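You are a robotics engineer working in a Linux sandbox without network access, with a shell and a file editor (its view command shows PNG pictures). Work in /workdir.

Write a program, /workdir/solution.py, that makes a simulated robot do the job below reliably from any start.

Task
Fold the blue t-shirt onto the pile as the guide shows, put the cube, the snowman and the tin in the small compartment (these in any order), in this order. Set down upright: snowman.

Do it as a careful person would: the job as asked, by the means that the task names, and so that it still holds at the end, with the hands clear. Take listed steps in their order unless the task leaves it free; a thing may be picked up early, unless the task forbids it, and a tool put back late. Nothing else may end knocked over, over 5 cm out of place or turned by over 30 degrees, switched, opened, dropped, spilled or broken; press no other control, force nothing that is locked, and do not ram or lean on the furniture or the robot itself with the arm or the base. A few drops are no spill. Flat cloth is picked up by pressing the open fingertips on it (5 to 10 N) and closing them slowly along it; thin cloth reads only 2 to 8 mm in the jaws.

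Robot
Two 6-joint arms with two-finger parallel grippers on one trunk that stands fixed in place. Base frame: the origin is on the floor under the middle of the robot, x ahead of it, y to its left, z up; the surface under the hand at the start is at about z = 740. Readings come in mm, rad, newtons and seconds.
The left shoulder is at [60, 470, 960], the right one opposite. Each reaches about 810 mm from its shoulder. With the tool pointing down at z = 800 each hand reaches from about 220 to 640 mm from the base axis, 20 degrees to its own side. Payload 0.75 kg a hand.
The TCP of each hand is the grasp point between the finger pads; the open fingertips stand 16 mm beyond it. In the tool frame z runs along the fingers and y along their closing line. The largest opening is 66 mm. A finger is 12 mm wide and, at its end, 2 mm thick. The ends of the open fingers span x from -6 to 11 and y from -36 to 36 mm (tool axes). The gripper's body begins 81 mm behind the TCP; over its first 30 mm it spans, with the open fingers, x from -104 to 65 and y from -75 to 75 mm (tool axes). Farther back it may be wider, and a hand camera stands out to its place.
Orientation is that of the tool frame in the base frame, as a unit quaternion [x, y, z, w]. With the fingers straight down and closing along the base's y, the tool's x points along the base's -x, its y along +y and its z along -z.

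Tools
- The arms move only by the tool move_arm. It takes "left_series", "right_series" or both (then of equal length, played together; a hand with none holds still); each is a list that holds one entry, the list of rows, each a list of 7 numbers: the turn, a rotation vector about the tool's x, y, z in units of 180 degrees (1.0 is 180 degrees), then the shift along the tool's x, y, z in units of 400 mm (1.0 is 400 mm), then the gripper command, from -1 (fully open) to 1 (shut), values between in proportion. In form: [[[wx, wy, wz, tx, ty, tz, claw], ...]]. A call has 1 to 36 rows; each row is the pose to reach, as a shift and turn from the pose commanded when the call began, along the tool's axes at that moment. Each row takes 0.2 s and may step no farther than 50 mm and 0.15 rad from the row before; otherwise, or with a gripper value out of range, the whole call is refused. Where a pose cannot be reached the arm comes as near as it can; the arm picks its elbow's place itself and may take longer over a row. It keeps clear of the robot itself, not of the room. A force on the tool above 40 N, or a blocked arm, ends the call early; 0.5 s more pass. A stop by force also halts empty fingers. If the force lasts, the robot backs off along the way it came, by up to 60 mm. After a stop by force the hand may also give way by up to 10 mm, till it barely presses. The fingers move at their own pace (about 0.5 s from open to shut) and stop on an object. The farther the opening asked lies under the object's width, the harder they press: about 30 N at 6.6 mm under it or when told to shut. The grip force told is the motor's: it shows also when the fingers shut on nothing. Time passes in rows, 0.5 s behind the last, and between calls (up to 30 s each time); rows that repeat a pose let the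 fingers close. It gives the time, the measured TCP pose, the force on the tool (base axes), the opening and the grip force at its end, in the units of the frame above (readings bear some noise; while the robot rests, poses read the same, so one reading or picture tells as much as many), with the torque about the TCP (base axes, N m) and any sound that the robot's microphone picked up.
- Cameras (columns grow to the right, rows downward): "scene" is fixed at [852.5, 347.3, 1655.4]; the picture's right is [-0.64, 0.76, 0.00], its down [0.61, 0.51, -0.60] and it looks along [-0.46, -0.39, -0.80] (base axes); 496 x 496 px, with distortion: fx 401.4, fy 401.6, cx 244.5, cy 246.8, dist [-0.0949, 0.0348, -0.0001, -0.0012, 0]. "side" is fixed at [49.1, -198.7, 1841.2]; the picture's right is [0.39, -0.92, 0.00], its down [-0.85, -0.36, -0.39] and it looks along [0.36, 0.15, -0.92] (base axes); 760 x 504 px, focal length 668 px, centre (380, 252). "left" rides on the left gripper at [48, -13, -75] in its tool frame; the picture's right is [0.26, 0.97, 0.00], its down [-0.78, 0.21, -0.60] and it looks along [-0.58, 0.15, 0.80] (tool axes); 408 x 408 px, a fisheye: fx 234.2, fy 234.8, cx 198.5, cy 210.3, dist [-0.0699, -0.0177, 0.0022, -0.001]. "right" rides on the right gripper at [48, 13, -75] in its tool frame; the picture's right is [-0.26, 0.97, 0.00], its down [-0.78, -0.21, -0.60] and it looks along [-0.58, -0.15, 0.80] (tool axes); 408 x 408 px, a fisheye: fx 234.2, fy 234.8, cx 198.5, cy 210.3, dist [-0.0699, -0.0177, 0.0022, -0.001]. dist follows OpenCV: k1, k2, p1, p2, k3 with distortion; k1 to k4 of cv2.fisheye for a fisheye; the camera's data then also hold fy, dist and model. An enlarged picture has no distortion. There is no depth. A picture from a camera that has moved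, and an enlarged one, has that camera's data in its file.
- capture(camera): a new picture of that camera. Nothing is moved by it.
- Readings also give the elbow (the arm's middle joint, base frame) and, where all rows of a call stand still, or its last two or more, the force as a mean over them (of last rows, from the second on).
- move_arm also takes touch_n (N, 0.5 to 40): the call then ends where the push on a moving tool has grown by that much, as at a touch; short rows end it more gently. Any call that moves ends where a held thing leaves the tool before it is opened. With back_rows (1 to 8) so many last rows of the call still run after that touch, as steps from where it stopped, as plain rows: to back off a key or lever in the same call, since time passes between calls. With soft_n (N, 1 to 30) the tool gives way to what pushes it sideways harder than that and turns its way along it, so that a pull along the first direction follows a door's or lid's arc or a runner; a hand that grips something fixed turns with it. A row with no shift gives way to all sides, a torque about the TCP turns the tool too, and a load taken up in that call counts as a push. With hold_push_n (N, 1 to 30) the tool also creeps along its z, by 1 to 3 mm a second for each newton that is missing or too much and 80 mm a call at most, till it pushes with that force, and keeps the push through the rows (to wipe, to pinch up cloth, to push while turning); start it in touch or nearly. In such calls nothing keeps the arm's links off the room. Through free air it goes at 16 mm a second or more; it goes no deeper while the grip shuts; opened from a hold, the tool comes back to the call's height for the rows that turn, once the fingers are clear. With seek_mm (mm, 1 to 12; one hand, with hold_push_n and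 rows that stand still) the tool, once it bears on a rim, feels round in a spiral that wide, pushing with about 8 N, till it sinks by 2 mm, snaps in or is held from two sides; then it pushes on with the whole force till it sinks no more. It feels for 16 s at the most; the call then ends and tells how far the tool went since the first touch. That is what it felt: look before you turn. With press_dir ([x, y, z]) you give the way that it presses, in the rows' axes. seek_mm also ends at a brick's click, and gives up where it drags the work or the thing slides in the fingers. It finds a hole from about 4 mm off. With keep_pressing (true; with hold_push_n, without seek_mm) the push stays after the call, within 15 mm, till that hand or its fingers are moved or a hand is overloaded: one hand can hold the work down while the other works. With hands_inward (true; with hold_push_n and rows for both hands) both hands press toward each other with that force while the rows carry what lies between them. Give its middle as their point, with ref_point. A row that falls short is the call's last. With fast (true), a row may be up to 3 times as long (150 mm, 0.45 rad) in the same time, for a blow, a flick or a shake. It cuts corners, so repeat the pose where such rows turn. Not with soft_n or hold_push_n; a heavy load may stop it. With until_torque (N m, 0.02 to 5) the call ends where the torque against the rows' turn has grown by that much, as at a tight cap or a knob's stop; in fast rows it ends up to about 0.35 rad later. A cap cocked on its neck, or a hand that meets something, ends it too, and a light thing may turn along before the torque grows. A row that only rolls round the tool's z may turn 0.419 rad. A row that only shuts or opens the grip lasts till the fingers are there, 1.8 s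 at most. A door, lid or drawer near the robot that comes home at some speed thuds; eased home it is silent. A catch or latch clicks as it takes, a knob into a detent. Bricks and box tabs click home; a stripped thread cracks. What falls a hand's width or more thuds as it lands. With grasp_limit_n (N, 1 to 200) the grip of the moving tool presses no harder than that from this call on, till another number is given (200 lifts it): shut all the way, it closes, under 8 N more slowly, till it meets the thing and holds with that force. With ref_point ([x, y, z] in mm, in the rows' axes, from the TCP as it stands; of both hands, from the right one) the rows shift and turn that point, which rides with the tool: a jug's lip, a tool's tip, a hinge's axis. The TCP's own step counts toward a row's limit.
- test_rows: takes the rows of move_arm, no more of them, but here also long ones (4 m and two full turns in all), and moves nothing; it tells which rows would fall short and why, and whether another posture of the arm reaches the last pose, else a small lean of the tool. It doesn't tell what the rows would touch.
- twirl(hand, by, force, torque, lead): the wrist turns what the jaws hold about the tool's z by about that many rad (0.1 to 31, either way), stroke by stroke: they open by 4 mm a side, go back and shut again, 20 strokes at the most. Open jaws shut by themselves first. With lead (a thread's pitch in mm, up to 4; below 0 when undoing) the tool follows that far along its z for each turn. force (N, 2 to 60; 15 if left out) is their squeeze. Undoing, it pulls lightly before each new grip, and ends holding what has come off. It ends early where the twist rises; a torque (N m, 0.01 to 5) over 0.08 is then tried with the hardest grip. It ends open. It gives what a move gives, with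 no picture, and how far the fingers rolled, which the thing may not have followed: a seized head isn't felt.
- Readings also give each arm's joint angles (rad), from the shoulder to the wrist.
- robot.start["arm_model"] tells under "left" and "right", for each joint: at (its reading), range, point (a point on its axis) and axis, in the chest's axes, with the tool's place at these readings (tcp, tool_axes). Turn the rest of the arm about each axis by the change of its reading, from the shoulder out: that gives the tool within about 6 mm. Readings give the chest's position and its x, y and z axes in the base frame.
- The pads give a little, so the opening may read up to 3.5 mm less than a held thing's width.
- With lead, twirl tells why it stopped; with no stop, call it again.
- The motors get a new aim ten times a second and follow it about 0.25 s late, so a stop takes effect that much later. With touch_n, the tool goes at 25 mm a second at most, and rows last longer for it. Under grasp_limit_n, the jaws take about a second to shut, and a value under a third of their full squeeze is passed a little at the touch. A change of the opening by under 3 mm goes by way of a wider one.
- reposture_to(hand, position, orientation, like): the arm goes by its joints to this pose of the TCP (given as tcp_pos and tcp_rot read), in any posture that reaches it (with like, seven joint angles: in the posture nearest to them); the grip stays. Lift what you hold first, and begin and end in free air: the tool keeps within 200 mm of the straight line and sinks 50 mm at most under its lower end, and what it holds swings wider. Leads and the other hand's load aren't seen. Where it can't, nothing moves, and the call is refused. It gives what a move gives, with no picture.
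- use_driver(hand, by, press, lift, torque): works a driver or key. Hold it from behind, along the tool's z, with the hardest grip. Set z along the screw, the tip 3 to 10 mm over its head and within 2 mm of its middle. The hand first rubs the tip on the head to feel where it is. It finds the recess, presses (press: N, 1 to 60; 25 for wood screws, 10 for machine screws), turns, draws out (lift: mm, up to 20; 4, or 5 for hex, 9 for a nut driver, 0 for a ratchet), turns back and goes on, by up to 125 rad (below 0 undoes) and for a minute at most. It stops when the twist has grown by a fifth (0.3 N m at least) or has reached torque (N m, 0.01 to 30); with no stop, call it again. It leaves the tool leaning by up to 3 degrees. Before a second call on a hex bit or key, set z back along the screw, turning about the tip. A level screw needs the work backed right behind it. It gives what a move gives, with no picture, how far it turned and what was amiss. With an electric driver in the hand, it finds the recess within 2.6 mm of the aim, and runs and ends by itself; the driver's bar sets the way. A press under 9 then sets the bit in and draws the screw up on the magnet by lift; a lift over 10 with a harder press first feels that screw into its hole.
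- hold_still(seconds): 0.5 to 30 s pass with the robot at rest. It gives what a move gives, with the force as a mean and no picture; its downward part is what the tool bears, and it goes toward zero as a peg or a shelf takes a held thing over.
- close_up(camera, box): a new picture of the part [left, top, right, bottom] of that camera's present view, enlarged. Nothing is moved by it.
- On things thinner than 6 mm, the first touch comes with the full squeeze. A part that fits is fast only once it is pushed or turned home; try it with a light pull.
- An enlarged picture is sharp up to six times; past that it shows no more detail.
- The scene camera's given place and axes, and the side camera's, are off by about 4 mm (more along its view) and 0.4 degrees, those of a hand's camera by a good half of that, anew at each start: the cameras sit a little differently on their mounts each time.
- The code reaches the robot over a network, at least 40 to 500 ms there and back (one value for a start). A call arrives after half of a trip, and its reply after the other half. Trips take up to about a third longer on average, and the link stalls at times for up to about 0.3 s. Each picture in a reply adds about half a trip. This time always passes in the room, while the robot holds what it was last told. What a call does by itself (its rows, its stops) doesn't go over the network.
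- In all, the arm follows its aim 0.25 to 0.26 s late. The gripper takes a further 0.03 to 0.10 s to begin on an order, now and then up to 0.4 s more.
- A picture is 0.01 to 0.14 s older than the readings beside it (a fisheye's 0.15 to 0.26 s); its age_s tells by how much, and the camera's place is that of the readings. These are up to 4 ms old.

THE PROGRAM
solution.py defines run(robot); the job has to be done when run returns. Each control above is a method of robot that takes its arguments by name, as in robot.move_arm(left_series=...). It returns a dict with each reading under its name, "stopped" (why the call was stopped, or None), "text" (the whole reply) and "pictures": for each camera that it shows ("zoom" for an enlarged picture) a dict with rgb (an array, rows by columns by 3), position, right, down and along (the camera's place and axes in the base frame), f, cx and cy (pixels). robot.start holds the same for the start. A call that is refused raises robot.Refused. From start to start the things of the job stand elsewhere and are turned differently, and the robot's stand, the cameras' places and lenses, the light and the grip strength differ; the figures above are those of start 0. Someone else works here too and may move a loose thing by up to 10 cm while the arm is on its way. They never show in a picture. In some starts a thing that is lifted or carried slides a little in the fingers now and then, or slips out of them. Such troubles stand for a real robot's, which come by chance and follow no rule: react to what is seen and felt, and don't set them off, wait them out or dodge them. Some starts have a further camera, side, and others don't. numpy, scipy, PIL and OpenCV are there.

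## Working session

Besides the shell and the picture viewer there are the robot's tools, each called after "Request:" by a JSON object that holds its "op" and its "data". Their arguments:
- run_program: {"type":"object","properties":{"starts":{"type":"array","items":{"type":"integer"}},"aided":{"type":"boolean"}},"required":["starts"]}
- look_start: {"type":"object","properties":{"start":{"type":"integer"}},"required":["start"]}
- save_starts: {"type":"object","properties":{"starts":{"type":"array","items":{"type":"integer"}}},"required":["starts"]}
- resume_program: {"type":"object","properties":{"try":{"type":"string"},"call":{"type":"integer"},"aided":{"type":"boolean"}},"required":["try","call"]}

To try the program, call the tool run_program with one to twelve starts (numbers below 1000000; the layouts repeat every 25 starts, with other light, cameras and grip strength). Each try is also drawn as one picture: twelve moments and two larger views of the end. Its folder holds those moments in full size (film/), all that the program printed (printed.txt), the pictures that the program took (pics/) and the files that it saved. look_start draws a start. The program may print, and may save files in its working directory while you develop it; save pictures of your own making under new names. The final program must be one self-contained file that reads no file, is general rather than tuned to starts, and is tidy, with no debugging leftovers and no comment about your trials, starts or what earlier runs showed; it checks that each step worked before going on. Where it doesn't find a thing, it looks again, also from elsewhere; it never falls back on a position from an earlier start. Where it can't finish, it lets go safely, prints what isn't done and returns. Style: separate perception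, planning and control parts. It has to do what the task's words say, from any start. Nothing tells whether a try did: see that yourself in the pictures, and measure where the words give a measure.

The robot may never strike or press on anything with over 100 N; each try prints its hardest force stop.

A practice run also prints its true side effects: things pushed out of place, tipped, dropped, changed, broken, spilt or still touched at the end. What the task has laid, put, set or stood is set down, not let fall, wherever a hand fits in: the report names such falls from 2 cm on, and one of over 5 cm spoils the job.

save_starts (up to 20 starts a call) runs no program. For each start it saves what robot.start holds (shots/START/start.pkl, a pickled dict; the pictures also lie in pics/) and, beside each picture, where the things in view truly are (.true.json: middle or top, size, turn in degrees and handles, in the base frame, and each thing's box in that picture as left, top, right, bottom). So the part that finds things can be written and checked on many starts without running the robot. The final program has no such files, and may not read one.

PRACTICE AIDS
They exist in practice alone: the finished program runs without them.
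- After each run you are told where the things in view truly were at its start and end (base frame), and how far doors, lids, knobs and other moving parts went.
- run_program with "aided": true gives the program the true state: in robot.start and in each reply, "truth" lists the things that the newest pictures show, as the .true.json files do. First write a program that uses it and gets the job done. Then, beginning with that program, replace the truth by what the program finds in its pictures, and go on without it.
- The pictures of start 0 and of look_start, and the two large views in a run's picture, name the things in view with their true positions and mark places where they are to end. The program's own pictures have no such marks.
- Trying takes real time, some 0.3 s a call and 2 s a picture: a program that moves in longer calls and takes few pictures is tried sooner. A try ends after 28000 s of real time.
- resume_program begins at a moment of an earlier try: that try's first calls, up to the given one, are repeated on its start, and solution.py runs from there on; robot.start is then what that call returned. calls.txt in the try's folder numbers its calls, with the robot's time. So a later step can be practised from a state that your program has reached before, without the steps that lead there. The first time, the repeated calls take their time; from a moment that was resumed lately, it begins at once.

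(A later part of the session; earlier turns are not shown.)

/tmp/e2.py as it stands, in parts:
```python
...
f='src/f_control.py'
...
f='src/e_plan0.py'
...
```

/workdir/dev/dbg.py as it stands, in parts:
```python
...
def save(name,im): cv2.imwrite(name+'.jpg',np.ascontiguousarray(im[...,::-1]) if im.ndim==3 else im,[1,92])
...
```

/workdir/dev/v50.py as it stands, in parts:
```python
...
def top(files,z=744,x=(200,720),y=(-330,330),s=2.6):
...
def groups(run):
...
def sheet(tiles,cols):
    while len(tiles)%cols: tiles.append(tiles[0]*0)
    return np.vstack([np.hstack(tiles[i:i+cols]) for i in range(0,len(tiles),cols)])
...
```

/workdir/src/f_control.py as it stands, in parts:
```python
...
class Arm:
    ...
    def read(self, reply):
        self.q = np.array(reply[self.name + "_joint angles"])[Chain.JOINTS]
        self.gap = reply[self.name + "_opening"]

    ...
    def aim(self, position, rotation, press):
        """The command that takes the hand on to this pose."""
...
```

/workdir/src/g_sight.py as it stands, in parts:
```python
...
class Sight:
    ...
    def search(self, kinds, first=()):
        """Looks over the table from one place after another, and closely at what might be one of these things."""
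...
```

View /tmp/piles.png

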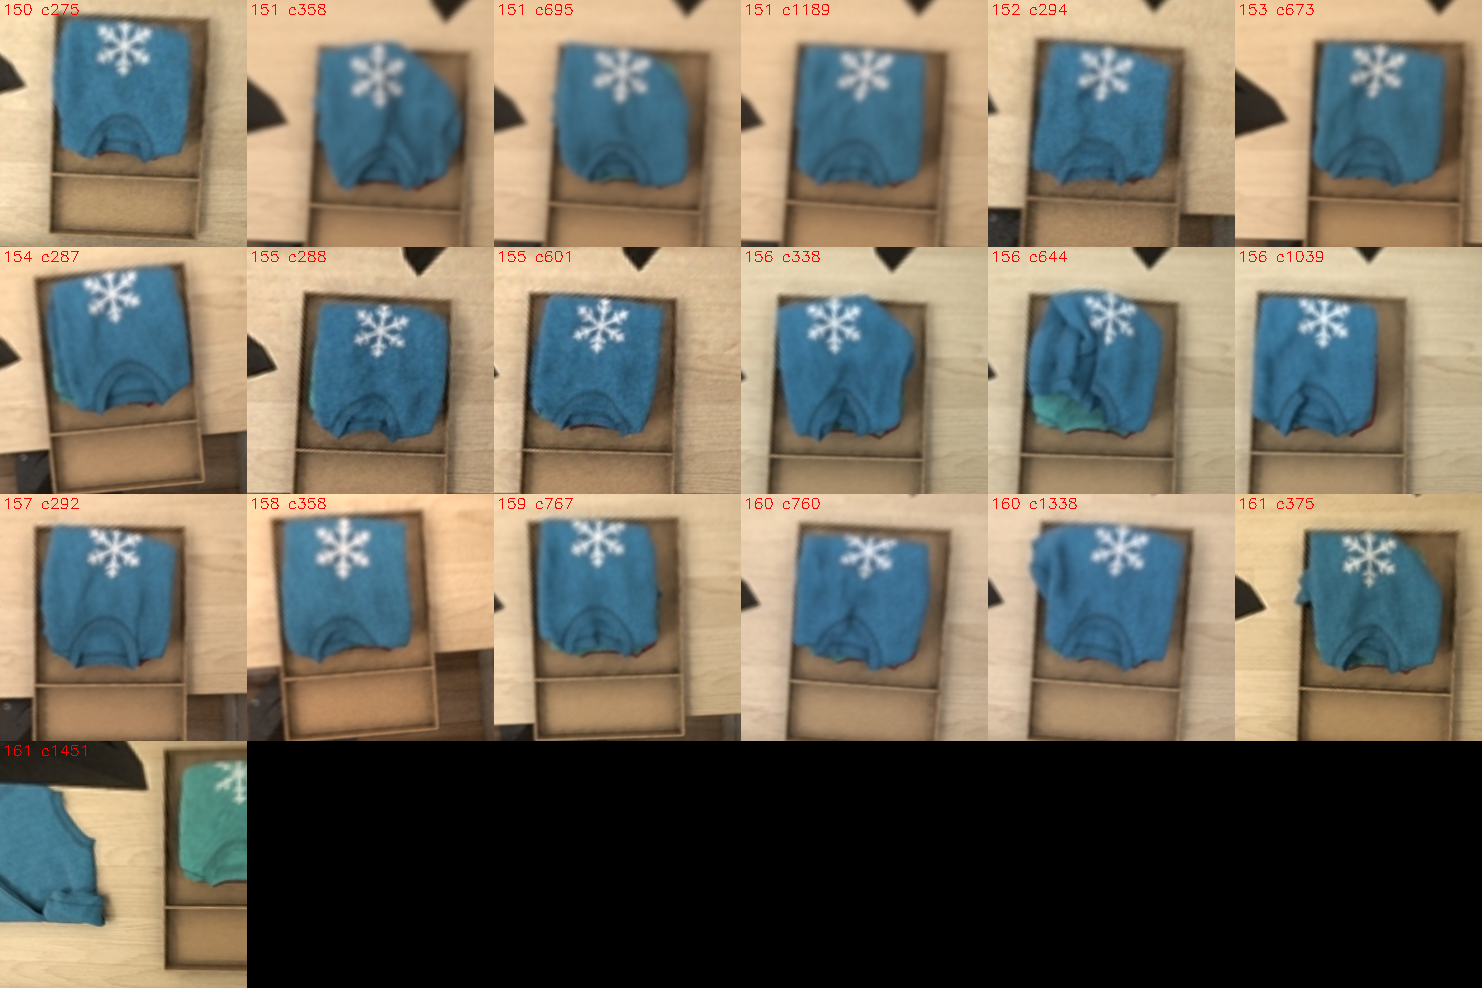

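```bash
cd /workdir && cat src/f_hands.py && grep -n "class Grip" -A48 src/e_plan0.py; ls runs | sed 's/_start.*//' | uniq -c | tail -12; for f in runs/02[3-6]_*/log.txt; do echo "$(basename $(dirname $f)) $(grep -E -A3 '^ *packet|packet \[' $f | grep pinch | cut -c1-150 | tr '\n' '|') $(grep -E 'stacked|overhang|fault' $f | cut -c1-110 | tr '\n' '|')"; done
```

```text
def pinch(rig, grips, hover=25.0, tries=1):
    """Takes hold of cloth: the open fingertips press on it and close slowly. A hand that gets none bites deeper."""
    if any(grip.rotation is None for grip in grips.values()):
        orient_grips(rig.arms, grips, rig.guide)
    rig.travel(**{hand: Step(at(grip.point, grip.z + hover + 45), grip.rotation, grip.opening)
                  for hand, grip in grips.items()})
    rig.move(**{hand: Step(at(grip.point, grip.z + hover), speed=150) for hand, grip in grips.items()})
    rig.trim(*grips)
    steps = {}
    for hand, grip in grips.items():
        low = grip.z + 8 * abs(grip.rotation[2, 0])
        steps[hand] = [Step(at(grip.point, low + grip.opening / 2 * abs(grip.rotation[2, 1])), speed=80),
                       Step(press=PINCH_PRESS, seconds=0.4),
                       Step(at(grip.end + 4 * unit(grip.end - grip.point), low), None, 0, PINCH_PRESS, seconds=1.0)]
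    try:
        rig.move(False, **steps)
    except Halted:
        for grip in grips.values():
            grip.z += 4
    for hand in grips:
        arm = rig.arms[hand]
        arm.trim, arm.least_gap = np.zeros(6), CLOTH_GAP if FIRM_CLOTH_GAP < arm.gap < 12 else None
    empty = {hand: grip.deeper() for hand, grip in grips.items() if not rig.arms[hand].least_gap}
    if empty:
        let_go(rig, {hand: 45 * UP for hand in empty})
        if tries == 1:
            raise Trouble("the fingers got no cloth")
        pinch(rig, empty, hover, tries - 1)


def take_over(rig, ways):
    """Hands that hold cloth follow lists of Steps. If they are stopped, they let go; two hands first go back."""
    try:
        rig.move(**ways)
    except Halted:
        if len(ways) > 1:
            passed = np.argmin([norm(step.position - rig.arms["left"].position) for step in ways["left"]])
            rig.move(**{hand: way[passed::-1] for hand, way in ways.items()})
        let_go(rig, {hand: 70 * UP for hand in ways})
        raise


def let_go(rig, shifts, opening=30.0):
    """Opens hands and takes each away by its shift."""
    steps = {}
    for hand, shift in shifts.items():
        arm = rig.arms[hand]
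        position, arm.least_gap = arm.position + shift, None
        steps[hand] = [Step(opening=opening, seconds=0.4),
                       Step(position, eased(arm.chain, position, arm.rotation), speed=150)]
    rig.move(**steps)


def release(rig, hands):
    """Opens those of these hands that are shut or low, and lifts them."""
    lifts = {}
    for hand in hands:
        arm = rig.arms[hand]
        if arm.least_gap or arm.opening < 1 or arm.position[2] < TABLE + 110:
            lifts[hand] = (20 if arm.position[2] > TABLE + 200 else 80) * UP
        arm.trim = np.zeros(6)
    if lifts:
        let_go(rig, lifts, max(max(rig.arms[hand].gap for hand in lifts) + 12, 30))


def lay_off(rig, onward, opening):
    """Lets go of laid cloth: one finger stays while the other opens the way `onward`, so the edge can unroll there."""
    steps = {}
    for hand, way in onward.items():
        arm = rig.arms[hand]
        room = np.clip((arm.position[0] - nearest_x(yaw_of(arm.rotation))) / max(-way[0], 0.01), 0, opening / 2 + 5)
        shift, arm.least_gap = min(room, opening / 2), None
        places = arm.position + at(way * shift, 2), arm.position + at(way * room, 57)
        steps[hand] = [Step(place, eased(arm.chain, place, arm.rotation), max(2 * shift, 20), speed=120, seconds=0.6)
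                       for place in places]
    rig.move(**steps)


def draw_out(rig, outward, opening, back):
    """Lets go of cloth that lies on a slanting finger, and draws that finger out from under it."""
    steps = {}
    for hand, way in outward.items():
        arm = rig.arms[hand]
        rise, arm.least_gap = opening / 2 * abs(arm.rotation[2, 1]), None
        places = [arm.position + at(way * out, rise + up)
                  for out, up in ((0.4 * opening, 0), (back, 6), (back + 12, 60))]
        steps[hand] = [Step(place, eased(arm.chain, place, arm.rotation), opening, speed=110, seconds=0.6)
                       for place in places]
    rig.move(**steps)


def stretch(rig, most, pull=8.0):
    """Draws the hands apart till the cloth between them holds them back. Gives the span at which it is just taut."""
    left, right = rig.arms["left"], rig.arms["right"]
    while True:
        between = left.position - right.position
        lag = norm(between) - norm(left.pose()[0] - right.pose()[0])
        if lag > pull or norm(between) > most:
            return norm(between) - lag - 6
        rig.move(**{hand: Step(rig.arms[hand].position + SIDE[hand] * 6 * unit(between)) for hand in HANDS})


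def abreast(rig, stations, span):
    """Ways for both hands, `span` apart along y, whose middle passes these points."""
    between = rig.arms["left"].position - rig.arms["right"].position
    return {hand: [(np.add(station, (0, SIDE[hand] * span / 2, 0)),
                    yaw_of(rig.arms[hand].rotation) + wrap(90 - heading(between))) for station in stations]
            for hand in HANDS}


def stand_by(rig, hand):
    """Takes an empty hand up and to its own side."""
    rig.travel(**{hand: Step([330, SIDE[hand] * 380, 1000], tool(-SIDE[hand] * 30, 30), OPEN)})


def slide_hamper(rig, hamper, poses):
    """The right hand takes the hamper by its divider and slides it through poses of x, y and heading."""
    arm, total = rig.arms["right"], poses[-1][2] - hamper.angle
    yaw = min((hamper.angle - 90, hamper.angle + 90),
              key=lambda yaw: max(abs(wrap(yaw - 20)), abs(wrap(yaw - 20) + total)))
    hold = at(hamper.world(Hamper.DIVIDER, 0), TABLE + 11)
    rotation = eased(arm.chain, hold, leaned(arm.chain, hold, tool(yaw)))
    rig.travel(right=Step(hold + 110 * UP, eased(arm.chain, hold + 110 * UP, rotation), 26))
    rig.move(right=Step(hold - 34 * rotation[:, 2], rotation, speed=150))
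    rig.trim("right")
    rig.move(right=[Step(hold, speed=70), Step(opening=0, seconds=0.8)])
    arm.trim = np.zeros(6)
    if not 0.8 < arm.gap < 7 or arm.pose()[0][2] > Hamper.RIM - 5:
        raise Trouble("the fingers missed the hamper's divider")
    arm.least_gap = CLOTH_GAP
    rig.move(right=slide_steps(arm, hamper, poses))
    let_go(rig, dict(right=75 * UP), 20)


def pick_up(rig, plan, still_there):
    """The left hand takes a small thing, if that has not been moved while the hand came."""
    arm, (position, rotation), width = rig.arms["left"], plan.take, plan.thing.kind.width
    near = position - 52 * rotation[:, 2]
    high = at(near, TABLE + 125)
    rig.travel(left=Step(high, eased(arm.chain, high, rotation), plan.opening))
    rig.move(left=Step(near, rotation, speed=120))
    if not still_there(plan.thing):
        raise Trouble(f"the {plan.thing.kind.name} is no longer in its place")
    rig.trim("left")
    rig.move(left=Step(position - 14 * rotation[:, 2], speed=70))
    rig.trim("left")
    rig.move(left=[Step(position, speed=70), Step(opening=width - 8, seconds=0.8), Step(seconds=0.2)])
    arm.trim = np.zeros(6)
    if not width - 5.5 < arm.gap < width + 3:
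        let_go(rig, dict(left=near - position + 30 * UP), plan.opening)
        raise Trouble(f"the fingers missed the {plan.thing.kind.name}")
    arm.least_gap = width - 6.5


def set_down(rig, plan):
    """The left hand carries its thing to the planned spot, lowers it onto the floor there and lets go.

    If it is stopped on the way, it takes the thing back to where it stood.
    """
    arm, (position, rotation) = rig.arms["left"], plan.put
    try:
        rig.move(left=plan.carry_steps())
    except Halted:
        if arm.least_gap:
            start, first = plan.take
            rig.move(left=[Step(at(start, arm.position[2]), first, speed=140), Step(start, speed=40)])
        raise
    rig.trim("left")
    rig.move(left=[Step(position + 6 * UP, rotation, speed=70), Step(position - UP, speed=20), Step(seconds=0.2)])
    arm.least_gap, arm.trim = None, np.zeros(6)
    rig.move(left=[Step(opening=plan.release, seconds=0.8), Step(position - 55 * rotation[:, 2], speed=70)])
    let_go(rig, dict(left=50 * UP), plan.release)


119:class Grip:
120-    """Where to take hold: the point, the heading to close along and how far that may be off, and the opening.
121-
122-    With `scoop` the fingers slant toward that heading by so many degrees, with `pitch` across it. The hand goes on to
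123-    `end` as it closes.
124-    """
125-
126-    def __init__(self, point, closing, opening, slack=20.0, z=TABLE + 2, scoop=0.0, pitch=0.0, yaw=None):
127-        self.point, self.closing, self.opening = np.array(point[:2], float), closing, opening
128-        self.slack, self.z, self.scoop, self.pitch, self.yaw = slack, z, scoop, pitch, yaw
129-        self.end, self.inward, self.rotation = self.point, np.zeros(2), None
130-
131-    @classmethod
132-    def on_edge(cls, edge, inward, bite, margin=7.0, **more):
133-        """One finger lands `bite` inside a cloth's edge and stays there while the other sweeps the edge up to it."""
134-        grip = cls(edge + (bite - margin) / 2 * inward, heading(inward), bite + margin, **more)
135-        grip.opening /= np.cos(np.radians(grip.scoop))
136-        grip.end, grip.inward = edge + (bite - 2) * inward, inward
137-        return grip
138-
139-    def deeper(self):
140-        """The same grip with a larger bite."""
141-        grip, sweeps = copy.copy(self), norm(self.end - self.point) > 0
142-        grip.point, grip.end = self.point + (5 if sweeps else 9) * self.inward, self.end + 9 * self.inward
143-        grip.opening = min(self.opening + 8, OPEN)
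144-        return grip
145-
146-    def options(self, chain, guide):
147-        """Rotations of the hand for this grip, the best first, each with its cost."""
148-        position, options = at(self.point, self.z), []
149-        pitches = np.arange(-35.0, 46.0, 5.0)
150-        for offset in np.arange(-self.slack, self.slack + 1, 5.0):
151-            slant = turn(-np.radians(self.scoop) * at(direction(self.closing + offset + 90), 0))
152-            for yaw in (self.closing + offset + 90, self.closing + offset - 90):
153-                if self.yaw is not None and abs(wrap(yaw - self.yaw)) > 90:
154-                    continue
155-                roll, cramped = abs(wrap(yaw - bearing(chain, position))), max(nearest_x(yaw) - position[0], 0)
156-                fingers = np.c_[np.outer(np.sin(np.radians(pitches)), direction(yaw)), -np.cos(np.radians(pitches))]
157-                for pitch, strain in zip(pitches, chain.strain(position, fingers @ slant.T)):
158-                    cost = 20 * max(strain, 0) + 0.4 * abs(pitch - self.pitch) + 0.5 * abs(offset) + 0.15 * roll
159-                    options.append((cost + 3 * max(0, roll - 120) + 15 * cramped, yaw, pitch, slant))
160-        options.sort(key=lambda option: option[0])
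161-        options = [(cost, slant @ tool(yaw, pitch)) for cost, yaw, pitch, slant in options[:150]]
162-        return [(cost + 3 * max(-guide.room(*chain.balls(position, rotation)), 0), rotation)
163-                for cost, rotation in options]
164-
165-
166-def orient_grips(arms, grips, guide):
167-    """Gives each Grip its rotation, such that two hands stay clear of each other. Returns the cost."""
     12 019
     12 020
     12 021
     12 022
     12 023
      1 024
      1 025
     12 026
     12 027
      8 028
      8 029
     12 030
023_start109  
023_start116  
023_start123  
023_start125  
023_start126  
023_start129  
023_start131  
023_start133  
023_start137  
023_start138  
023_start139  
023_start145  
024_start131  
025_start131  
026_start126 [430 t=920.7 real=2913] pinch yaw4/lean30 yaw4/lean30 | r aim=[313, -43, 742] d=[4.8, 0.0, 3.5] rot=[0.4, -0.5, -0.2] F=[-2, -6, 9] gap=6.6 q=[50, 36,| 
026_start127 [286 t=442.6 real=1156] pinch yaw0/lean30 yaw0/lean30 | r aim=[319, -44, 742] d=[6.9, -1.4, 2.1] rot=[-0.0, -0.2, -0.5] F=[-2, -6, 9] gap=6.8 q=[49, 3| 
026_start128 [275 t=415.6 real=1237] pinch yaw-1/lean30 yaw-1/lean30 | r aim=[304, -41, 742] d=[5.9, 2.5, 5.9] rot=[0.8, -0.3, -0.1] F=[-3, -6, 12] gap=7.1 q=[52, | 
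026_start130 [317 t=542.4 real=1676] pinch yaw-4/lean30 yaw-4/lean30 | r aim=[305, -50, 742] d=[5.0, -0.1, 4.7] rot=[0.4, -0.5, -0.5] F=[-2, -6, 12] gap=7.9 q=[51,| 
026_start131 [282 t=475.0 real=1316] pinch yaw-6/lean30 yaw-7/lean30 | r aim=[307, -58, 743] d=[5.7, -1.3, 2.7] rot=[0.0, -0.6, -0.4] F=[-3, -6, 8] gap=6.1 q=[48, | 
026_start134 [281 t=464.9 real=1317] pinch yaw4/lean30 yaw4/lean30 | r aim=[310, -40, 742] d=[3.9, -0.3, 2.5] rot=[0.1, 0.0, -0.3] F=[-2, -6, 8] gap=4.5 q=[52, 36,| 
026_start135  
026_start136 [423 t=693.8 real=2240] pinch yaw-3/lean30 yaw-3/lean30 | r aim=[306, -9, 742] d=[3.2, -1.1, 3.0] rot=[0.2, -0.2, -0.1] F=[-2, -6, 10] gap=5.2 q=[55, | 
026_start141 [286 t=449.2 real=1108] pinch yaw1/lean30 yaw1/lean30 | r aim=[311, -62, 742] d=[2.6, -0.2, 2.5] rot=[0.4, -0.3, 0.0] F=[-3, -7, 13] gap=6.5 q=[52, 35|[488 t=829.7 real=2699] pinch yaw3/lean30 yaw3/lean30 | r aim=[317, -55, 742] d=[4.5, -1.0, 2.9] rot=[0.3, 0.4, -0.6] F=[-3, -6, 11] gap=6.5 q=[51, 36| 
026_start143 [293 t=465.9 real=1254] pinch yaw10/lean30 yaw8/lean30 | r aim=[301, -57, 742] d=[5.9, -0.1, 4.5] rot=[0.3, -0.4, -0.6] F=[-3, -6, 11] gap=5.2 q=[49, | 
026_start145  
026_start146 [283 t=464.7 real=1238] pinch yaw2/lean30 yaw2/lean30 | r aim=[310, -57, 742] d=[6.1, -1.7, 2.4] rot=[0.2, -0.1, -0.8] F=[-3, -5, 10] gap=6.0 q=[50, 3| 
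```

```bash
cd /workdir && for f in runs/02[0-6]_*/log.txt; do python - "$f" <<'E'
import sys,re
L=open(sys.argv[1]).read().split('\n'); out=[]
for i,l in enumerate(L):
    if 'pinch' in l and l.count('/lean')==2 and re.search(r'lean(29|3\d) .*lean(29|3\d)',l) and any('packet' in x for x in L[max(0,i-4):i]):
        out.append('GAPS '+' '.join(f'{h}{g}' for h,g in re.findall(r'\| ([rl]) aim.*?gap=([\d.]+)',l)))
    if re.search(r'pile|faults|over',l) and 'hand_over' not in l and 'take_over' not in l: out.append(re.sub(r'\[\d+ t=.*?\]','',l)[:150])
if out: print(sys.argv[1][5:18],' | '.join(out)[:420])
E
done
```

```text
020_start104/ GAPS r6.8 l6.8 | pilelaid look 32 [-15, 10, 4, 14] top 829.0 corners [[78, -77], [67, 97], [-80, 93], [-46, -79]] neck [96, 17] | pile0 look 34 over [11, 13, -19, 12] angle 0 fill 0.89 [] top 827.0 corners [[88, -74], [77, 101], [-79, 93], [-52, -75]] neck [98, 26]
020_start106/ !! see_packet: Trouble("the t-shirt does not lie folded to the pile's size") | !! fold: Trouble("the t-shirt does not lie folded to the pile's size")
020_start113/  turn_over
020_start114/ !! fold: Trouble("the t-shirt does not lie folded to the pile's size") |  turn_over |   File "solution.py", line 2162, in turn_over
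020_start115/ GAPS r3.9 l6.6 | pilelaid look 34 [-14, -3, 0, -7] top 824.0 corners [[76, 58], [-67, 78], [-76, -67], [82, -60]] neck [78, -16] | pile0 look 35 over [-12, 2, 5, -7] angle -5 fill 0.85 [] top 815.0 corners [[85, 60], [-67, 78], [-79, -65], [80, -76]] neck [86, -12]
020_start117/ GAPS r6.4 l8.0 | pilelaid look 36 [-25, -22, 32, 17] top 823.0 corners [[106, 88], [-37, 97], [-43, -39], [108, -41]] neck [106, 30]
020_start119/ GAPS r4.6 l5.4 | pilelaid look 31 [-20, 0, 0, -3] top 828.0 corners [[83, -66], [85, 59], [-59, 74], [-49, -78]] neck [78, 1] | pile0 look 32 over [-20, 0, 4, 0] angle 1 fill 0.87 ["it falls short of the pile's edge"] top 816.0 corners [[86, -70], [84, 72], [-59, 75], [-51, -76
020_start120/  turn_over
020_start121/ GAPS r3.5 l6.4 | GAPS r3.5 l6.4 | pilelaid look 39 [-12, -4, -4, -10] top 831.0 corners [[83, 51], [-70, 65], [-74, -75], [72, -59]] neck [76, -5] | pile0 look 40 over [-9, 0, -2, -11] angle -2 fill 0.86 [] top 819.0 corners [[80, 56], [-72, 65], [-79, -75], [78, -70]] neck [79, -6]
020_start122/ GAPS r7.0 l6.0 | pilelaid look 30 [-13, 10, -7, 8] top 827.0 corners [[80, -74], [67, 92], [-77, 80], [-58, -84]] neck [74, 12] | pile0 look 31 over [-12, 11, -5, 9] angle 3 fill 0.89 [] top 815.0 corners [[86, -77], [75, 92], [-79, 81], [-61, -82]] neck [74, 12]
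020_start124/ GAPS r6.8 l6.1 | pilelaid look 30 [-13, -2, -2, 15] top 827.0 corners [[78, 81], [-69, 92], [-74, -74], [69, -76]] neck [84, 0] | pile0 look 31 over [-13, -1, -4, 15] angle -3 fill 0.9 [] top 817.0 corners [[78, 85], [-70, 92], [-74, -74], [75, -79]] neck [85, 0]
021_start100/ GAPS r6.1 l7.2 | pilelaid look 27 [-12, 8, -1, 6] top 822.0 corners [[77, 69], [-67, 92], [-82, -72], [57, -73]] neck [78, -6] | pile0 look 28 over [-11, 7, 0, 11] angle -5 fill 0.89 [] top 815.0 corners [[80, 79], [-67, 92], [-82, -70], [61, -80]] neck [80, -4]
021_start101/ GAPS r7.8 l8.7 | pilelaid look 33 [-9, 7, -10, 2] top 824.0 corners [[72, -70], [67, 80], [-78, 72], [-76, -82]] neck [51, -14] | pile0 look 34 over [-9, 8, -8, 7] angle 4 fill 0.86 [] top 814.0 corners [[74, -69], [69, 93], [-75, 80], [-79, -80]] neck [59, -15] | undone ['the t-shirt: it is not on the pile', 'the tin is not seen in the small compartment', 'the cube is not seen in the small compartment', 'the sn
021_start103/ GAPS r7.8 l9.0 | pilelaid look 30 [-4, 2, -7, -2] top 822.0 corners [[68, 77], [-81, 81], [-82, -74], [60, -68]] neck [68, 11] | pile0 look 31 over [-5, 3, -5, -2] angle -1 fill 0.86 [] top 818.0 corners [[66, 87], [-81, 82], [-84, -73], [63, -72]] neck [67, 12]
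021_start107/ GAPS r7.0 l7.2 | pilelaid look 34 [-1, -6, -11, 6] top 831.0 corners [[64, 81], [-76, 85], [-77, -58], [58, -56]] neck [70, 8] | pile0 look 35 over [-4, -12, -9, 16] angle -4 fill 0.89 [] top 819.0 corners [[60, -61], [68, 101], [-81, 94], [-75, -51]] neck [71, 14]
021_start108/ GAPS r6.0 l4.8 | pilelaid look 43 [-11, 6, -9, 12] top 825.0 corners [[69, 81], [-77, 93], [-70, -70], [69, -66]] neck [67, 13] | pile0 look 44 over [-11, 4, -7, 14] angle -4 fill 0.91 [] top 813.0 corners [[70, 94], [-79, 95], [-71, -68], [76, -66]] neck [73, 16]
021_start109/ GAPS r5.6 l2.4 | pilelaid look 30 [2, 7, -11, 12] top 823.0 corners [[65, 84], [-69, 93], [-94, -69], [62, -89]] neck [71, -4] | pile0 look 31 over [0, 6, -10, 15] angle -3 fill 0.87 [] top 814.0 corners [[69, 90], [-76, 94], [-94, -69], [62, -91]] neck [73, -3] | undone ['the t-shirt: it is not on the pile', 'the tin is not seen in the small compartment', 'the cube is not seen in the small compartment', 'the sn
021_start110/ GAPS r6.0 l7.1 |     job.sight.see_hamper(); flat_view(f"laid{S.get('piles',-1)+1}",795,None,job.sight.pile.origin,130); B=job.sight.stacked_shirt()
021_start112/ GAPS r3.5 l7.0 | pilelaid look 33 [0, 26, -7, 9] top 835.0 corners [[86, -21], [38, 92], [-99, -8], [-3, -127]] neck [71, 7] | pile0 look 34 over [7, 28, -5, 12] angle 19 fill 0.74 ["it reaches past the pile's edge", "it is not of the pile's size", 'it lies askew', 'it is not 
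021_start116/ GAPS r5.7 l6.6 | pilelaid look 32 [-1, -6, -2, 7] top 823.0 corners [[77, 63], [-68, 86], [-89, -66], [74, -64]] neck [74, -6] | pile0 look 33 over [-2, -5, -5, 7] angle -5 fill 0.87 [] top 815.0 corners [[76, 73], [-70, 90], [-88, -63], [72, -70]] neck [76, -5] | undone ['the t-shirt: it is not on the pile', 'the tin is not seen in the small compartment', 'the cube is not seen in the small compartment', 'the sn
021_start123/ GAPS r4.6 l9.1 | pilelaid look 39 [-9, 21, -5, -4] top 832.0 corners [[77, -59], [68, 65], [-92, 24], [-68, -85]] neck [66, -8] | pile0 look 40 over [-7, 17, -5, -3] angle 3 fill 0.76 ['it is not square'] top 821.0 corners [[78, -65], [66, 64], [-80, 42], [-73, -84]] neck [69, -1
022_start125/ GAPS r7.4 l6.4 | pilelaid look 27 [-3, 6, -11, -4] top 829.0 corners [[77, -61], [69, 66], [-87, 73], [-73, -91]] neck [78, -13] | pile0 look 28 over [-5, 8, -4, -1] angle 1 fill 0.86 [] top 814.0 corners [[84, -77], [68, 74], [-86, 74], [-77, -91]] neck [83, -9] | pile strict 16 []
022_start129/ GAPS r7.2 l8.2 | pilelaid look 31 [-2, 8, -8, 3] top 823.0 corners [[72, 79], [-62, 85], [-86, -78], [78, -73]] neck [79, -6] | pile0 look 32 over [0, 12, -5, 3] angle -5 fill 0.85 [] top 814.0 corners [[74, 85], [-64, 86], [-88, -75], [78, -82]] neck [82, -7] | pile strict 16 []
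022_start131/ !! fold: Trouble("the t-shirt does not lie folded to the pile's size")
022_start132/ GAPS r7.8 l6.9 | pilelaid look 35 [4, 6, -5, -17] top 827.0 corners [[83, 52], [-69, 68], [-93, -65], [68, -67]] neck [77, -13] | pile0 look 36 over [3, 5, -6, -16] angle -3 fill 0.85 [] top 820.0 corners [[83, 53], [-70, 68], [-93, -65], [69, -71]] neck [78, -14] | pile strict 16 ["it falls short of the pile's edge", "it is not of the pile's size"] | GAPS r7.5 l7.2 | pilelaid look 59 [4, -5, -8, -3] top 829.0 corner
022_start133/ GAPS r3.7 l6.1 | pilelaid look 33 [-1, 25, -10, -21] top 831.0 corners [[72, -70], [63, 51], [-87, 20], [-85, -91]] neck [56, 0] | pile0 look 34 over [-1, 24, -10, -15] angle 5 fill 0.72 ["it reaches past the pile's edge", 'it is not square'] top 821.0 corners [[76, -70], [60, 58] | pile strict 16 ["it reaches past the pile's edge", 'it is not square'] | GAPS r7.0 l4.2 | pilelaid look 57 [-5, 7, -15, -17] top 828.0 c
022_start134/ GAPS r9.0 l2.9 | pilelaid look 31 [7, 13, -12, 9] top 823.0 corners [[59, 68], [-78, 83], [-86, -100], [52, -97]] neck [68, -21] | pile0 look 32 over [6, 15, -6, 9] angle -3 fill 0.85 [] top 814.0 corners [[81, 52], [-75, 84], [-88, -99], [49, -100]] neck [76, -21] | pile strict 16 ["it is not of the pile's size"] | GAPS r4.8 l5.1 |     job.sight.see_hamper(); flat_view(f"laid{S.get('piles',-1)+1}",795,None,job.sight
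022_start137/ GAPS r6.9 l4.5 | pilelaid look 28 [-1, 8, 2, -6] top 825.0 corners [[86, -84], [41, 80], [-80, 63], [-83, -79]] neck [83, -10] | pile0 look 29 over [0, 7, 3, -5] angle 0 fill 0.92 [] top 815.0 corners [[85, -86], [75, 57], [-79, 67], [-83, -78]] neck [85, -10] | pile strict 16 []
022_start138/ GAPS r3.9 l8.4 | pilelaid look 33 [-1, -2, -12, 5] top 833.0 corners [[80, -47], [72, 69], [-75, 59], [-86, -73]] neck [54, -6] | pile0 look 34 over [-1, 1, -9, 7] angle 1 fill 0.82 [] top 820.0 corners [[79, -61], [68, 68], [-70, 68], [-88, -73]] neck [66, -9] | pile strict 16 []
022_start139/ GAPS r7.4 l7.0 | pilelaid look 35 [-1, 1, -11, -2] top 823.0 corners [[76, 67], [-76, 80], [-88, -74], [52, -76]] neck [67, 4] | pile0 look 36 over [0, 6, -10, -1] angle -4 fill 0.86 [] top 813.0 corners [[75, 73], [-79, 81], [-88, -73], [54, -84]] neck [72, 5] | pile strict 16 []
022_start145/ GAPS r7.2 l8.4 | pilelaid look 37 [-1, 7, -5, -5] top 820.0 corners [[80, 57], [-71, 79], [-88, -81], [72, -74]] neck [83, -10] | pile0 look 38 over [-10, -11, 6, 22] angle -2 fill 0.83 [] top 814.0 corners [[91, 87], [-60, 102], [-79, -54], [81, -51]] neck [93, 18] | pile strict 16 ["it reaches past the pile's edge"]
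022_start148/ GAPS r7.0 l7.8 | pilelaid look 36 [-6, 11, 4, 0] top 821.0 corners [[88, 68], [-72, 87], [-77, -75], [88, -64]] neck [85, -1] | pile0 look 37 over [-7, 12, 6, 3] angle -5 fill 0.88 [] top 813.0 corners [[90, 72], [-73, 90], [-85, -63], [88, -73]] neck [88, 2] | pile strict 16 []
026_start126/ GAPS r6.6 l5.1 | pilelaid look 47 [1, -1, -9, -8] top 822.0 corners [[66, -64], [57, 72], [-84, 75], [-89, -70]] neck [71, -15] | pile0 look 48 over [1, 4, -9, -9] angle -3 fill 0.88 [] top 815.0 corners [[65, -78], [60, 72], [-85, 75], [-85, -76]] neck [74, -12] | pile strict 16 []
026_start127/ GAPS r6.8 l7.8 | pilelaid look 35 [-1, 8, -8, -10] top 822.0 corners [[70, -78], [59, 72], [-77, 70], [-85, -81]] neck [69, -18] | pile0 look 36 over [-1, 9, -8, -10] angle 0 fill 0.89 [] top 817.0 corners [[69, -86], [61, 73], [-81, 69], [-86, -79]] neck [71, -18] | pile strict 16 []
026_start128/ GAPS r7.1 l6.1 | pilelaid look 34 [-3, 1, -2, 10] top 820.0 corners [[51, -77], [85, 60], [-82, 88], [-83, -77]] neck [71, 3] | pile0 look 35 over [-1, 2, -1, 13] angle -5 fill 0.87 [] top 815.0 corners [[51, -88], [84, 67], [-83, 89], [-85, -76]] neck [75, 6] | pile strict 16 []
026_start130/ GAPS r7.9 l3.6 | pilelaid look 34 [5, 3, -8, 0] top 826.0 corners [[71, -69], [76, 49], [-86, 79], [-90, -85]] neck [68, -14] | pile0 look 35 over [3, -5, -5, 9] angle -3 fill 0.87 [] top 816.0 corners [[76, -62], [79, 67], [-84, 91], [-88, -74]] neck [74, -3] | pile strict 16 []
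026_start131/ GAPS r6.1 l6.8 | pilelaid look 34 [-2, 7, -11, -3] top 823.0 corners [[69, -82], [48, 88], [-86, 76], [-70, -84]] neck [71, -5] | pile0 look 35 over [-2, 7, -6, 4] angle 2 fill 0.86 [] top 815.0 corners [[70, -82], [52, 94], [-87, 77], [-71, -83]] neck [76, -2] | pile strict 16 []
026_start134/ GAPS r4.5 l6.1 | pilelaid look 32 [-5, 10, -5, -4] top 825.0 corners [[81, 55], [-58, 78], [-85, -70], [76, -63]] neck [72, -19] | pile0 look 33 over [-8, 11, 1, -4] angle -4 fill 0.84 [] top 819.0 corners [[88, 50], [-61, 80], [-86, -70], [77, -70]] neck [75, -19] | pile strict 16 []
026_start136/ !! fold: Trouble("the t-shirt does not lie folded to the pile's size") | GAPS r5.2 l8.9 | pilelaid look 49 [5, -1, -11, -2] top 822.0 corners [[82, 51], [-78, 78], [-97, -65], [48, -79]] neck [68, -8] | pile0 look 50 over [4, 5, -9, -2] angle -6 fill 0.86 [] top 815.0 corners [[80, 58], [-78, 77], [-96, -64], [50, -86]] neck [75, -9] | pile strict 19 []
026_start141/ GAPS r6.5 l6.5 | pilelaid look 33 [6, 11, -10, 16] top 824.0 corners [[68, 79], [-52, 102], [-100, -45], [47, -95]] neck [66, -4] | pile0 look 34 over [5, 10, -8, 19] angle -3 fill 0.8 ["it is not of the pile's size", 'it is not square'] top 815.0 corners [[75, 73], [-51, 104], [-9 | pile strict 16 ["it reaches past the pile's edge", "it is not of the pile's size", 'it is not square'] | GAPS r6.5 l7.1 | pilelaid look
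026_start143/ GAPS r5.2 l7.8 | pilelaid look 35 [-7, 9, -1, -12] top 824.0 corners [[79, 62], [-73, 70], [-82, -85], [71, -79]] neck [80, -21] | pile0 look 36 over [-8, 9, 0, -10] angle 0 fill 0.86 [] top 817.0 corners [[79, 69], [-73, 70], [-83, -82], [78, -79]] neck [86, -18] | pile strict 16 []
026_start145/ !! fold: Trouble("the t-shirt does not lie folded to the pile's size")
026_start146/ GAPS r6.0 l7.9 | pilelaid look 34 [1, 9, -9, -5] top 830.0 corners [[72, -71], [58, 71], [-80, 63], [-87, -90]] neck [74, -26] | pile0 look 35 over [0, 10, -7, 1] angle 2 fill 0.85 [] top 815.0 corners [[74, -76], [60, 79], [-85, 66], [-87, -89]] neck [79, -19] | pile strict 16 []
```

```bash
cd /workdir && cat > dev/v53.py <<'E'
import sys; sys.path.insert(0,'dev')
from v50 import *
tiles=[]
for s,cs in ((151,(311,342,649,679,1143,1173)),(156,(291,322,598,628,993,1023)),(161,(328,359)),(159,(228,259)),(160,(713,744,1288,1322)),(155,(241,272))):
    G={g[0][0]:g for g in groups(f'runs/030_start{s}')}
    for k,c in enumerate(cs):
        t=top([f for _,_,f in G[c]],748,(240,660),(-140,160),1.2)
        t=np.clip(t*(230/max(np.percentile(t,85),1)),0,255).astype('u1')
        cv2.putText(t,f'{s} c{c}',(2,14),0,0.5,(255,0,0),1); tiles.append(t)
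Image.fromarray(sheet(tiles,6)).save('/tmp/pk.png')
E
python dev/v53.py
```

```text
(no output)
```

View /tmp/pk.png

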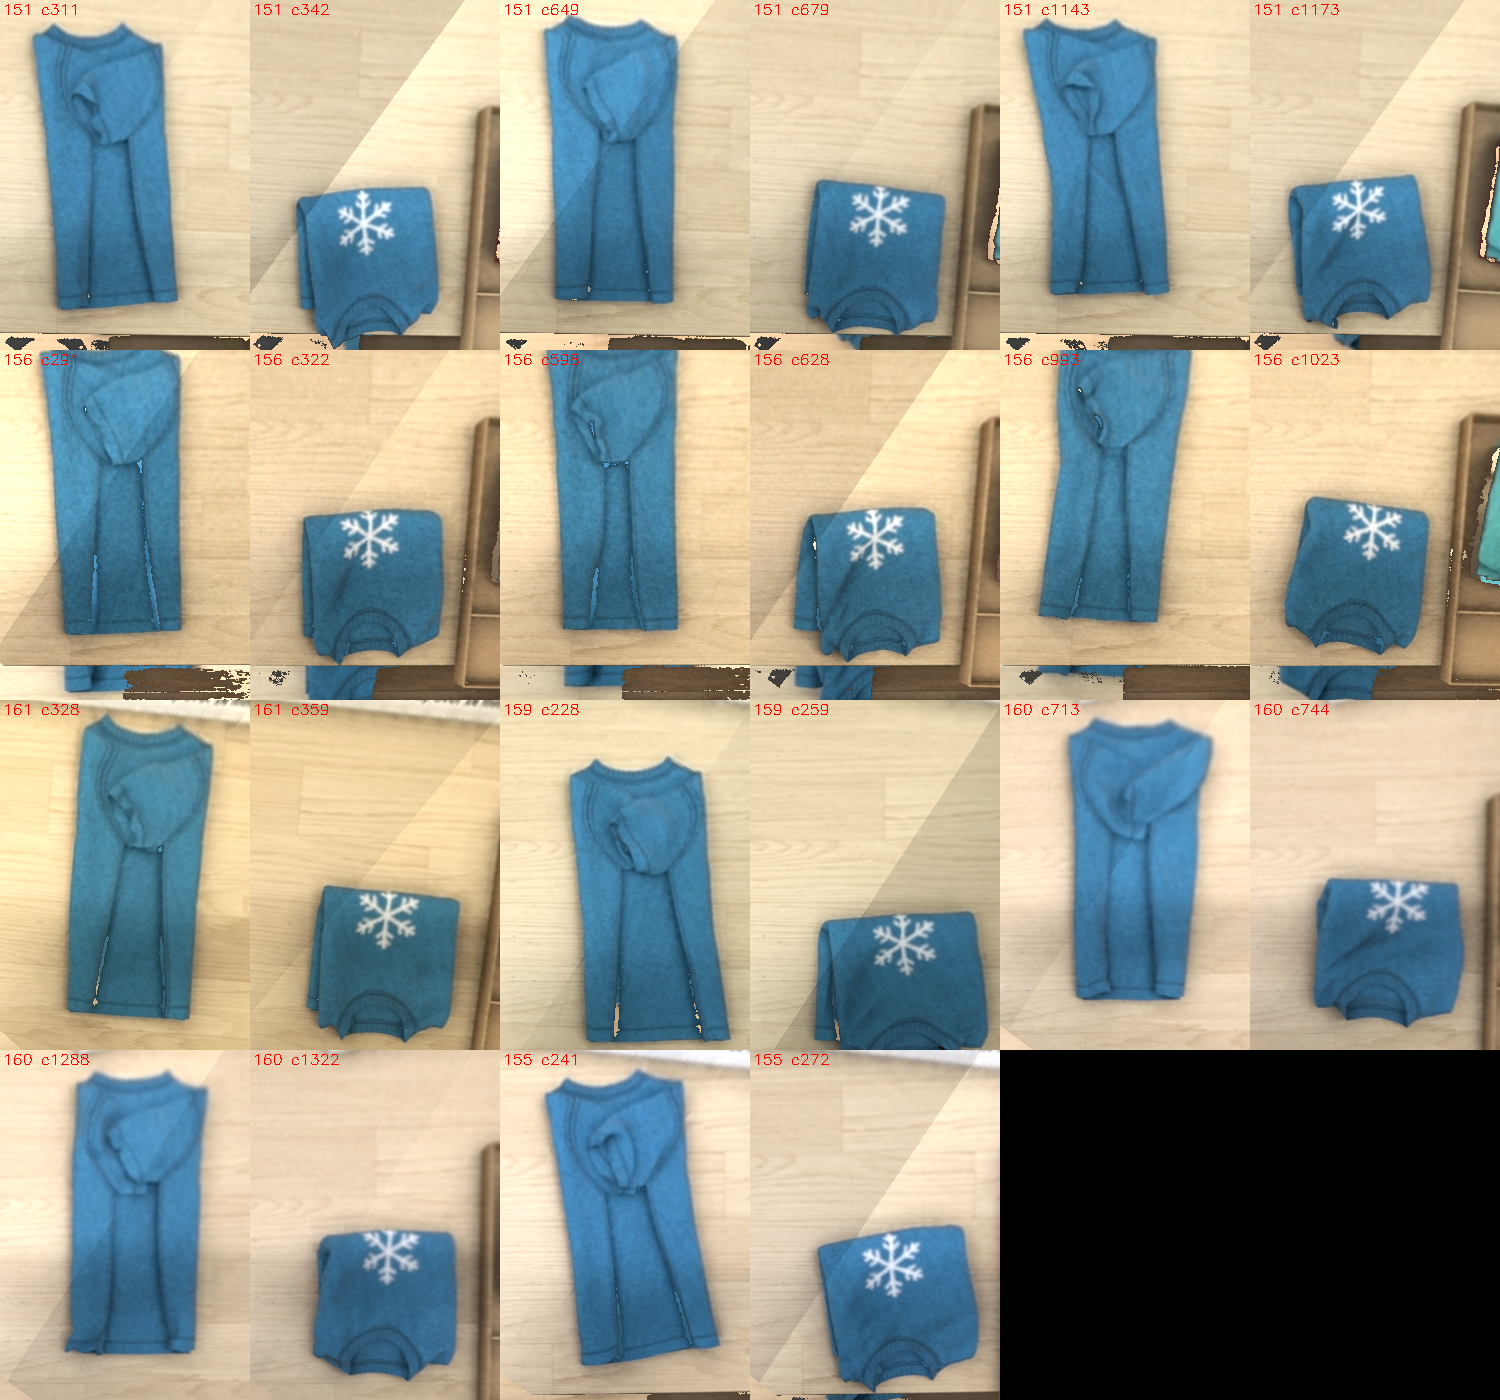

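```bash
cd /workdir && grep -n "def kept_apart" -A28 src/e_plan0.py; grep -n "def orient_grips" -A22 src/e_plan0.py; cat > dev/v54.py <<'E'
import sys,os; sys.path.insert(0,'dev')
from v50 import *
X,Y=(220,720),(-200,200)
def mask(g,z):
    ms=[]
    t=top([f for _,_,f in g[:2]],z,X,Y,1.0); f=t.astype(float)+4
    m=(f[...,2]>1.15*f[...,0])&(t.sum(-1)>60)&(f[...,2]>0.95*f[...,1])
    m=cv2.morphologyEx(m.astype('u1'),cv2.MORPH_OPEN,np.ones((3,3)))
    n,l,st,_=cv2.connectedComponentsWithStats(m)
    if n<2: return None,t
    c,_=cv2.findContours((l==1+st[1:,4].argmax()).astype('u1'),0,1)
    return cv2.drawContours(m*0,c,-1,1,-1),t
tiles=[]
for run in sorted(glob.glob('runs/026_*')+glob.glob('runs/030_*')):
    try: G=[g for g in groups(run) if len(g)==4]
    except AssertionError: continue
    for a,b in zip(G,G[1:]):
        if not 10<b[0][0]-a[0][0]<18: continue
        m,ta=mask(a,746)
        if m is None: continue
        r,c=np.nonzero(m)
        if np.ptp(r)<290 or np.ptp(c)>215: continue
        m2,tb=mask(b,748); r2,c2=np.nonzero(m2)
        if np.ptp(r2)>225: continue
        cs,_=cv2.findContours(m,0,1); t=np.clip(tb*(230/np.percentile(tb,85)),0,255).astype('u1').copy()
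        cv2.drawContours(t,cs,-1,(255,0,0),1)
        e=lambda m,row:(np.flatnonzero(m[row])[[0,-1]] if m[row].any() else np.zeros(2))
        h=r.max()
        d=[e(m2,h-u)-e(m,h-u) for u in (32,80,130)]
        print(run[5:],b[0][0],'hemw',int(np.diff(e(m,h-32))[0]),'out left',[int(-x[0]) for x in d],'out right',[int(x[1]) for x in d])
        cm=int(c2.mean()); t=t[max(h-185,0):h+45,cm-115:cm+115]; t=cv2.resize(t,(230,230))
        cv2.putText(t,f'{run[-3:]} c{b[0][0]}',(2,14),0,0.5,(0,0,0),1); tiles.append(t)
Image.fromarray(sheet(tiles,7)).save('/tmp/pk.png')
E
python dev/v54.py
```

```text
65:def kept_apart(arms, ways, room=14.0):
66-    """Tips the hands of two lists of Steps away from each other wherever they would come too close."""
67-    for pair in zip(*[ways[hand] for hand in HANDS]):
68-        axis = at(left_of(unit((pair[0].position - pair[1].position)[:2])), 0)
69-        for angle in np.radians(np.arange(0, 25, 1.0)):
70-            poses = {hand: (step.position, turn(SIDE[hand] * angle * axis) @ step.rotation)
71-                     for hand, step in zip(HANDS, pair)}
72-            if clearance(arms, poses) > room:
73-                break
74-        for hand, step in zip(HANDS, pair):
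75-            step.rotation = poses[hand][1]
76-    return ways
77-
78-
79-def leaned(chain, position, rotation):
80-    """The rotation, pitched about its closing line just as far as the arm needs to reach the position."""
81-    options = [rotation @ turn([0, np.radians(sense * lean), 0]) for lean in np.arange(0, 46, 2.5) for sense in (-1, 1)]
82-    strains = chain.strain(np.asarray(position, float), np.array(options)[:, :, 2])
83-    return options[np.maximum(strains, 0).argmin()]
84-
85-
86-def tilted(chain, position, yaw, lean=0.0):
87-    """The hand at this yaw, leaning away from its shoulder by as near to `lean` as the arm can."""
88-    toward = direction(bearing(chain, position))
89-    leans = np.radians(np.arange(-15.0, 80.0, 0.5))
90-    strains = chain.strain(np.asarray(position, float), np.c_[np.outer(np.sin(leans), toward), -np.cos(leans)])
91-    best = leans[(np.maximum(strains, 0) + 0.01 * np.abs(leans - np.radians(lean))).argmin()]
92-    return turn(-best * at(left_of(toward), 0)) @ tool(yaw)
93-
166:def orient_grips(arms, grips, guide):
167-    """Gives each Grip its rotation, such that two hands stay clear of each other. Returns the cost."""
168-    options = {hand: grip.options(arms[hand].chain, guide) for hand, grip in grips.items()}
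169-    if len(grips) == 1:
170-        (hand, grip), = grips.items()
171-        cost, grip.rotation = min(options[hand], key=lambda option: option[0])
172-        return cost
173-    balls = {hand: [arms[hand].chain.balls(at(grips[hand].end, grips[hand].z), rotation) for _, rotation in choice]
174-             for hand, choice in options.items()}
175-    left, right = [np.array([centres for centres, _ in balls[hand]], np.float32) for hand in HANDS]
176-    radii = balls["left"][0][1]
177-    rooms = np.array([(np.linalg.norm(one[:, None] - right[:, None], axis=-1) - radii[:, None] - radii).min((1, 2))
178-                      for one in left])
179-    costs = np.add.outer(*[[cost for cost, _ in options[hand]] for hand in HANDS]) + 8 * np.maximum(18 - rooms, 0)
180-    for hand, index in zip(HANDS, np.unravel_index(costs.argmin(), costs.shape)):
181-        grips[hand].rotation = options[hand][index][1]
182-    return costs.min()
183-
184-
185-def glide_steps(arms, ways, speed, lean):
186-    """One Step a row for each hand along its way, a list of (position, yaw); the hands lean as their reach asks."""
187-    count = max(map(len, ways.values()))
188-    marks = np.linspace(0, count, 12 * count + 1)
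026_start126 405 hemw 144 out left [4, 11, 11] out right [9, 1, -3]
026_start127 261 hemw 134 out left [16, 16, 15] out right [17, 14, 10]
026_start128 250 hemw 159 out left [15, 14, 13] out right [11, 12, 13]
026_start130 292 hemw 146 out left [6, 1, 1] out right [18, 11, 13]
026_start131 257 hemw 143 out left [21, 18, 9] out right [5, 6, -1]
026_start134 256 hemw 152 out left [14, 14, 10] out right [16, 14, 13]
026_start136 274 hemw 132 out left [12, 5, -2] out right [27, 27, 23]
026_start136 398 hemw 137 out left [11, 9, 5] out right [18, 20, -73]
026_start141 261 hemw 165 out left [22, 17, 7] out right [16, 18, 21]
026_start141 464 hemw 154 out left [18, 18, 10] out right [13, 12, 8]
026_start143 268 hemw 150 out left [16, 14, 10] out right [17, 12, 9]
026_start146 258 hemw 155 out left [5, 3, 1] out right [12, 11, 6]
030_start150 240 hemw 155 out left [18, 9, -3] out right [18, 21, 16]
030_start151 323 hemw 143 out left [9, 8, 4] out right [14, 15, 12]
030_start151 661 hemw 141 out left [-1, -3, -13] out right [18, 22, 19]
030_start151 1155 hemw 140 out left [6, 14, 4] out right [16, 10, 7]
030_start152 259 hemw 151 out left [6, 2, -8] out right [18, 19, 18]
030_start153 638 hemw 158 out left [4, 7, 3] out right [13, 13, 11]
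030_start154 252 hemw 153 out left [18, 17, 6] out right [10, 7, 3]
030_start155 253 hemw 166 out left [0, 1, 3] out right [11, 19, 18]
030_start155 567 hemw 157 out left [4, 2, 4] out right [10, 9, 11]
030_start156 303 hemw 140 out left [12, 11, 4] out right [13, 14, 15]
030_start156 610 hemw 137 out left [22, 16, 3] out right [15, 14, 12]
030_start156 1005 hemw 142 out left [5, 0, -2] out right [14, 15, 6]
030_start157 257 hemw 150 out left [6, 1, -8] out right [23, 25, 26]
030_start159 240 hemw 169 out left [25, 20, 17] out right [11, 14, 14]
030_start159 732 hemw 148 out left [4, 0, -4] out right [10, 23, 13]
030_start160 725 hemw 132 out left [13, 8, 1] out right [30, 27, 16]
030_start160 1304 hemw 146 out left [12, 2, 4] out right [12, 12, 7]
030_start161 340 hemw 146 out left [12, 8, 3] out right [13, 14, 15]
```

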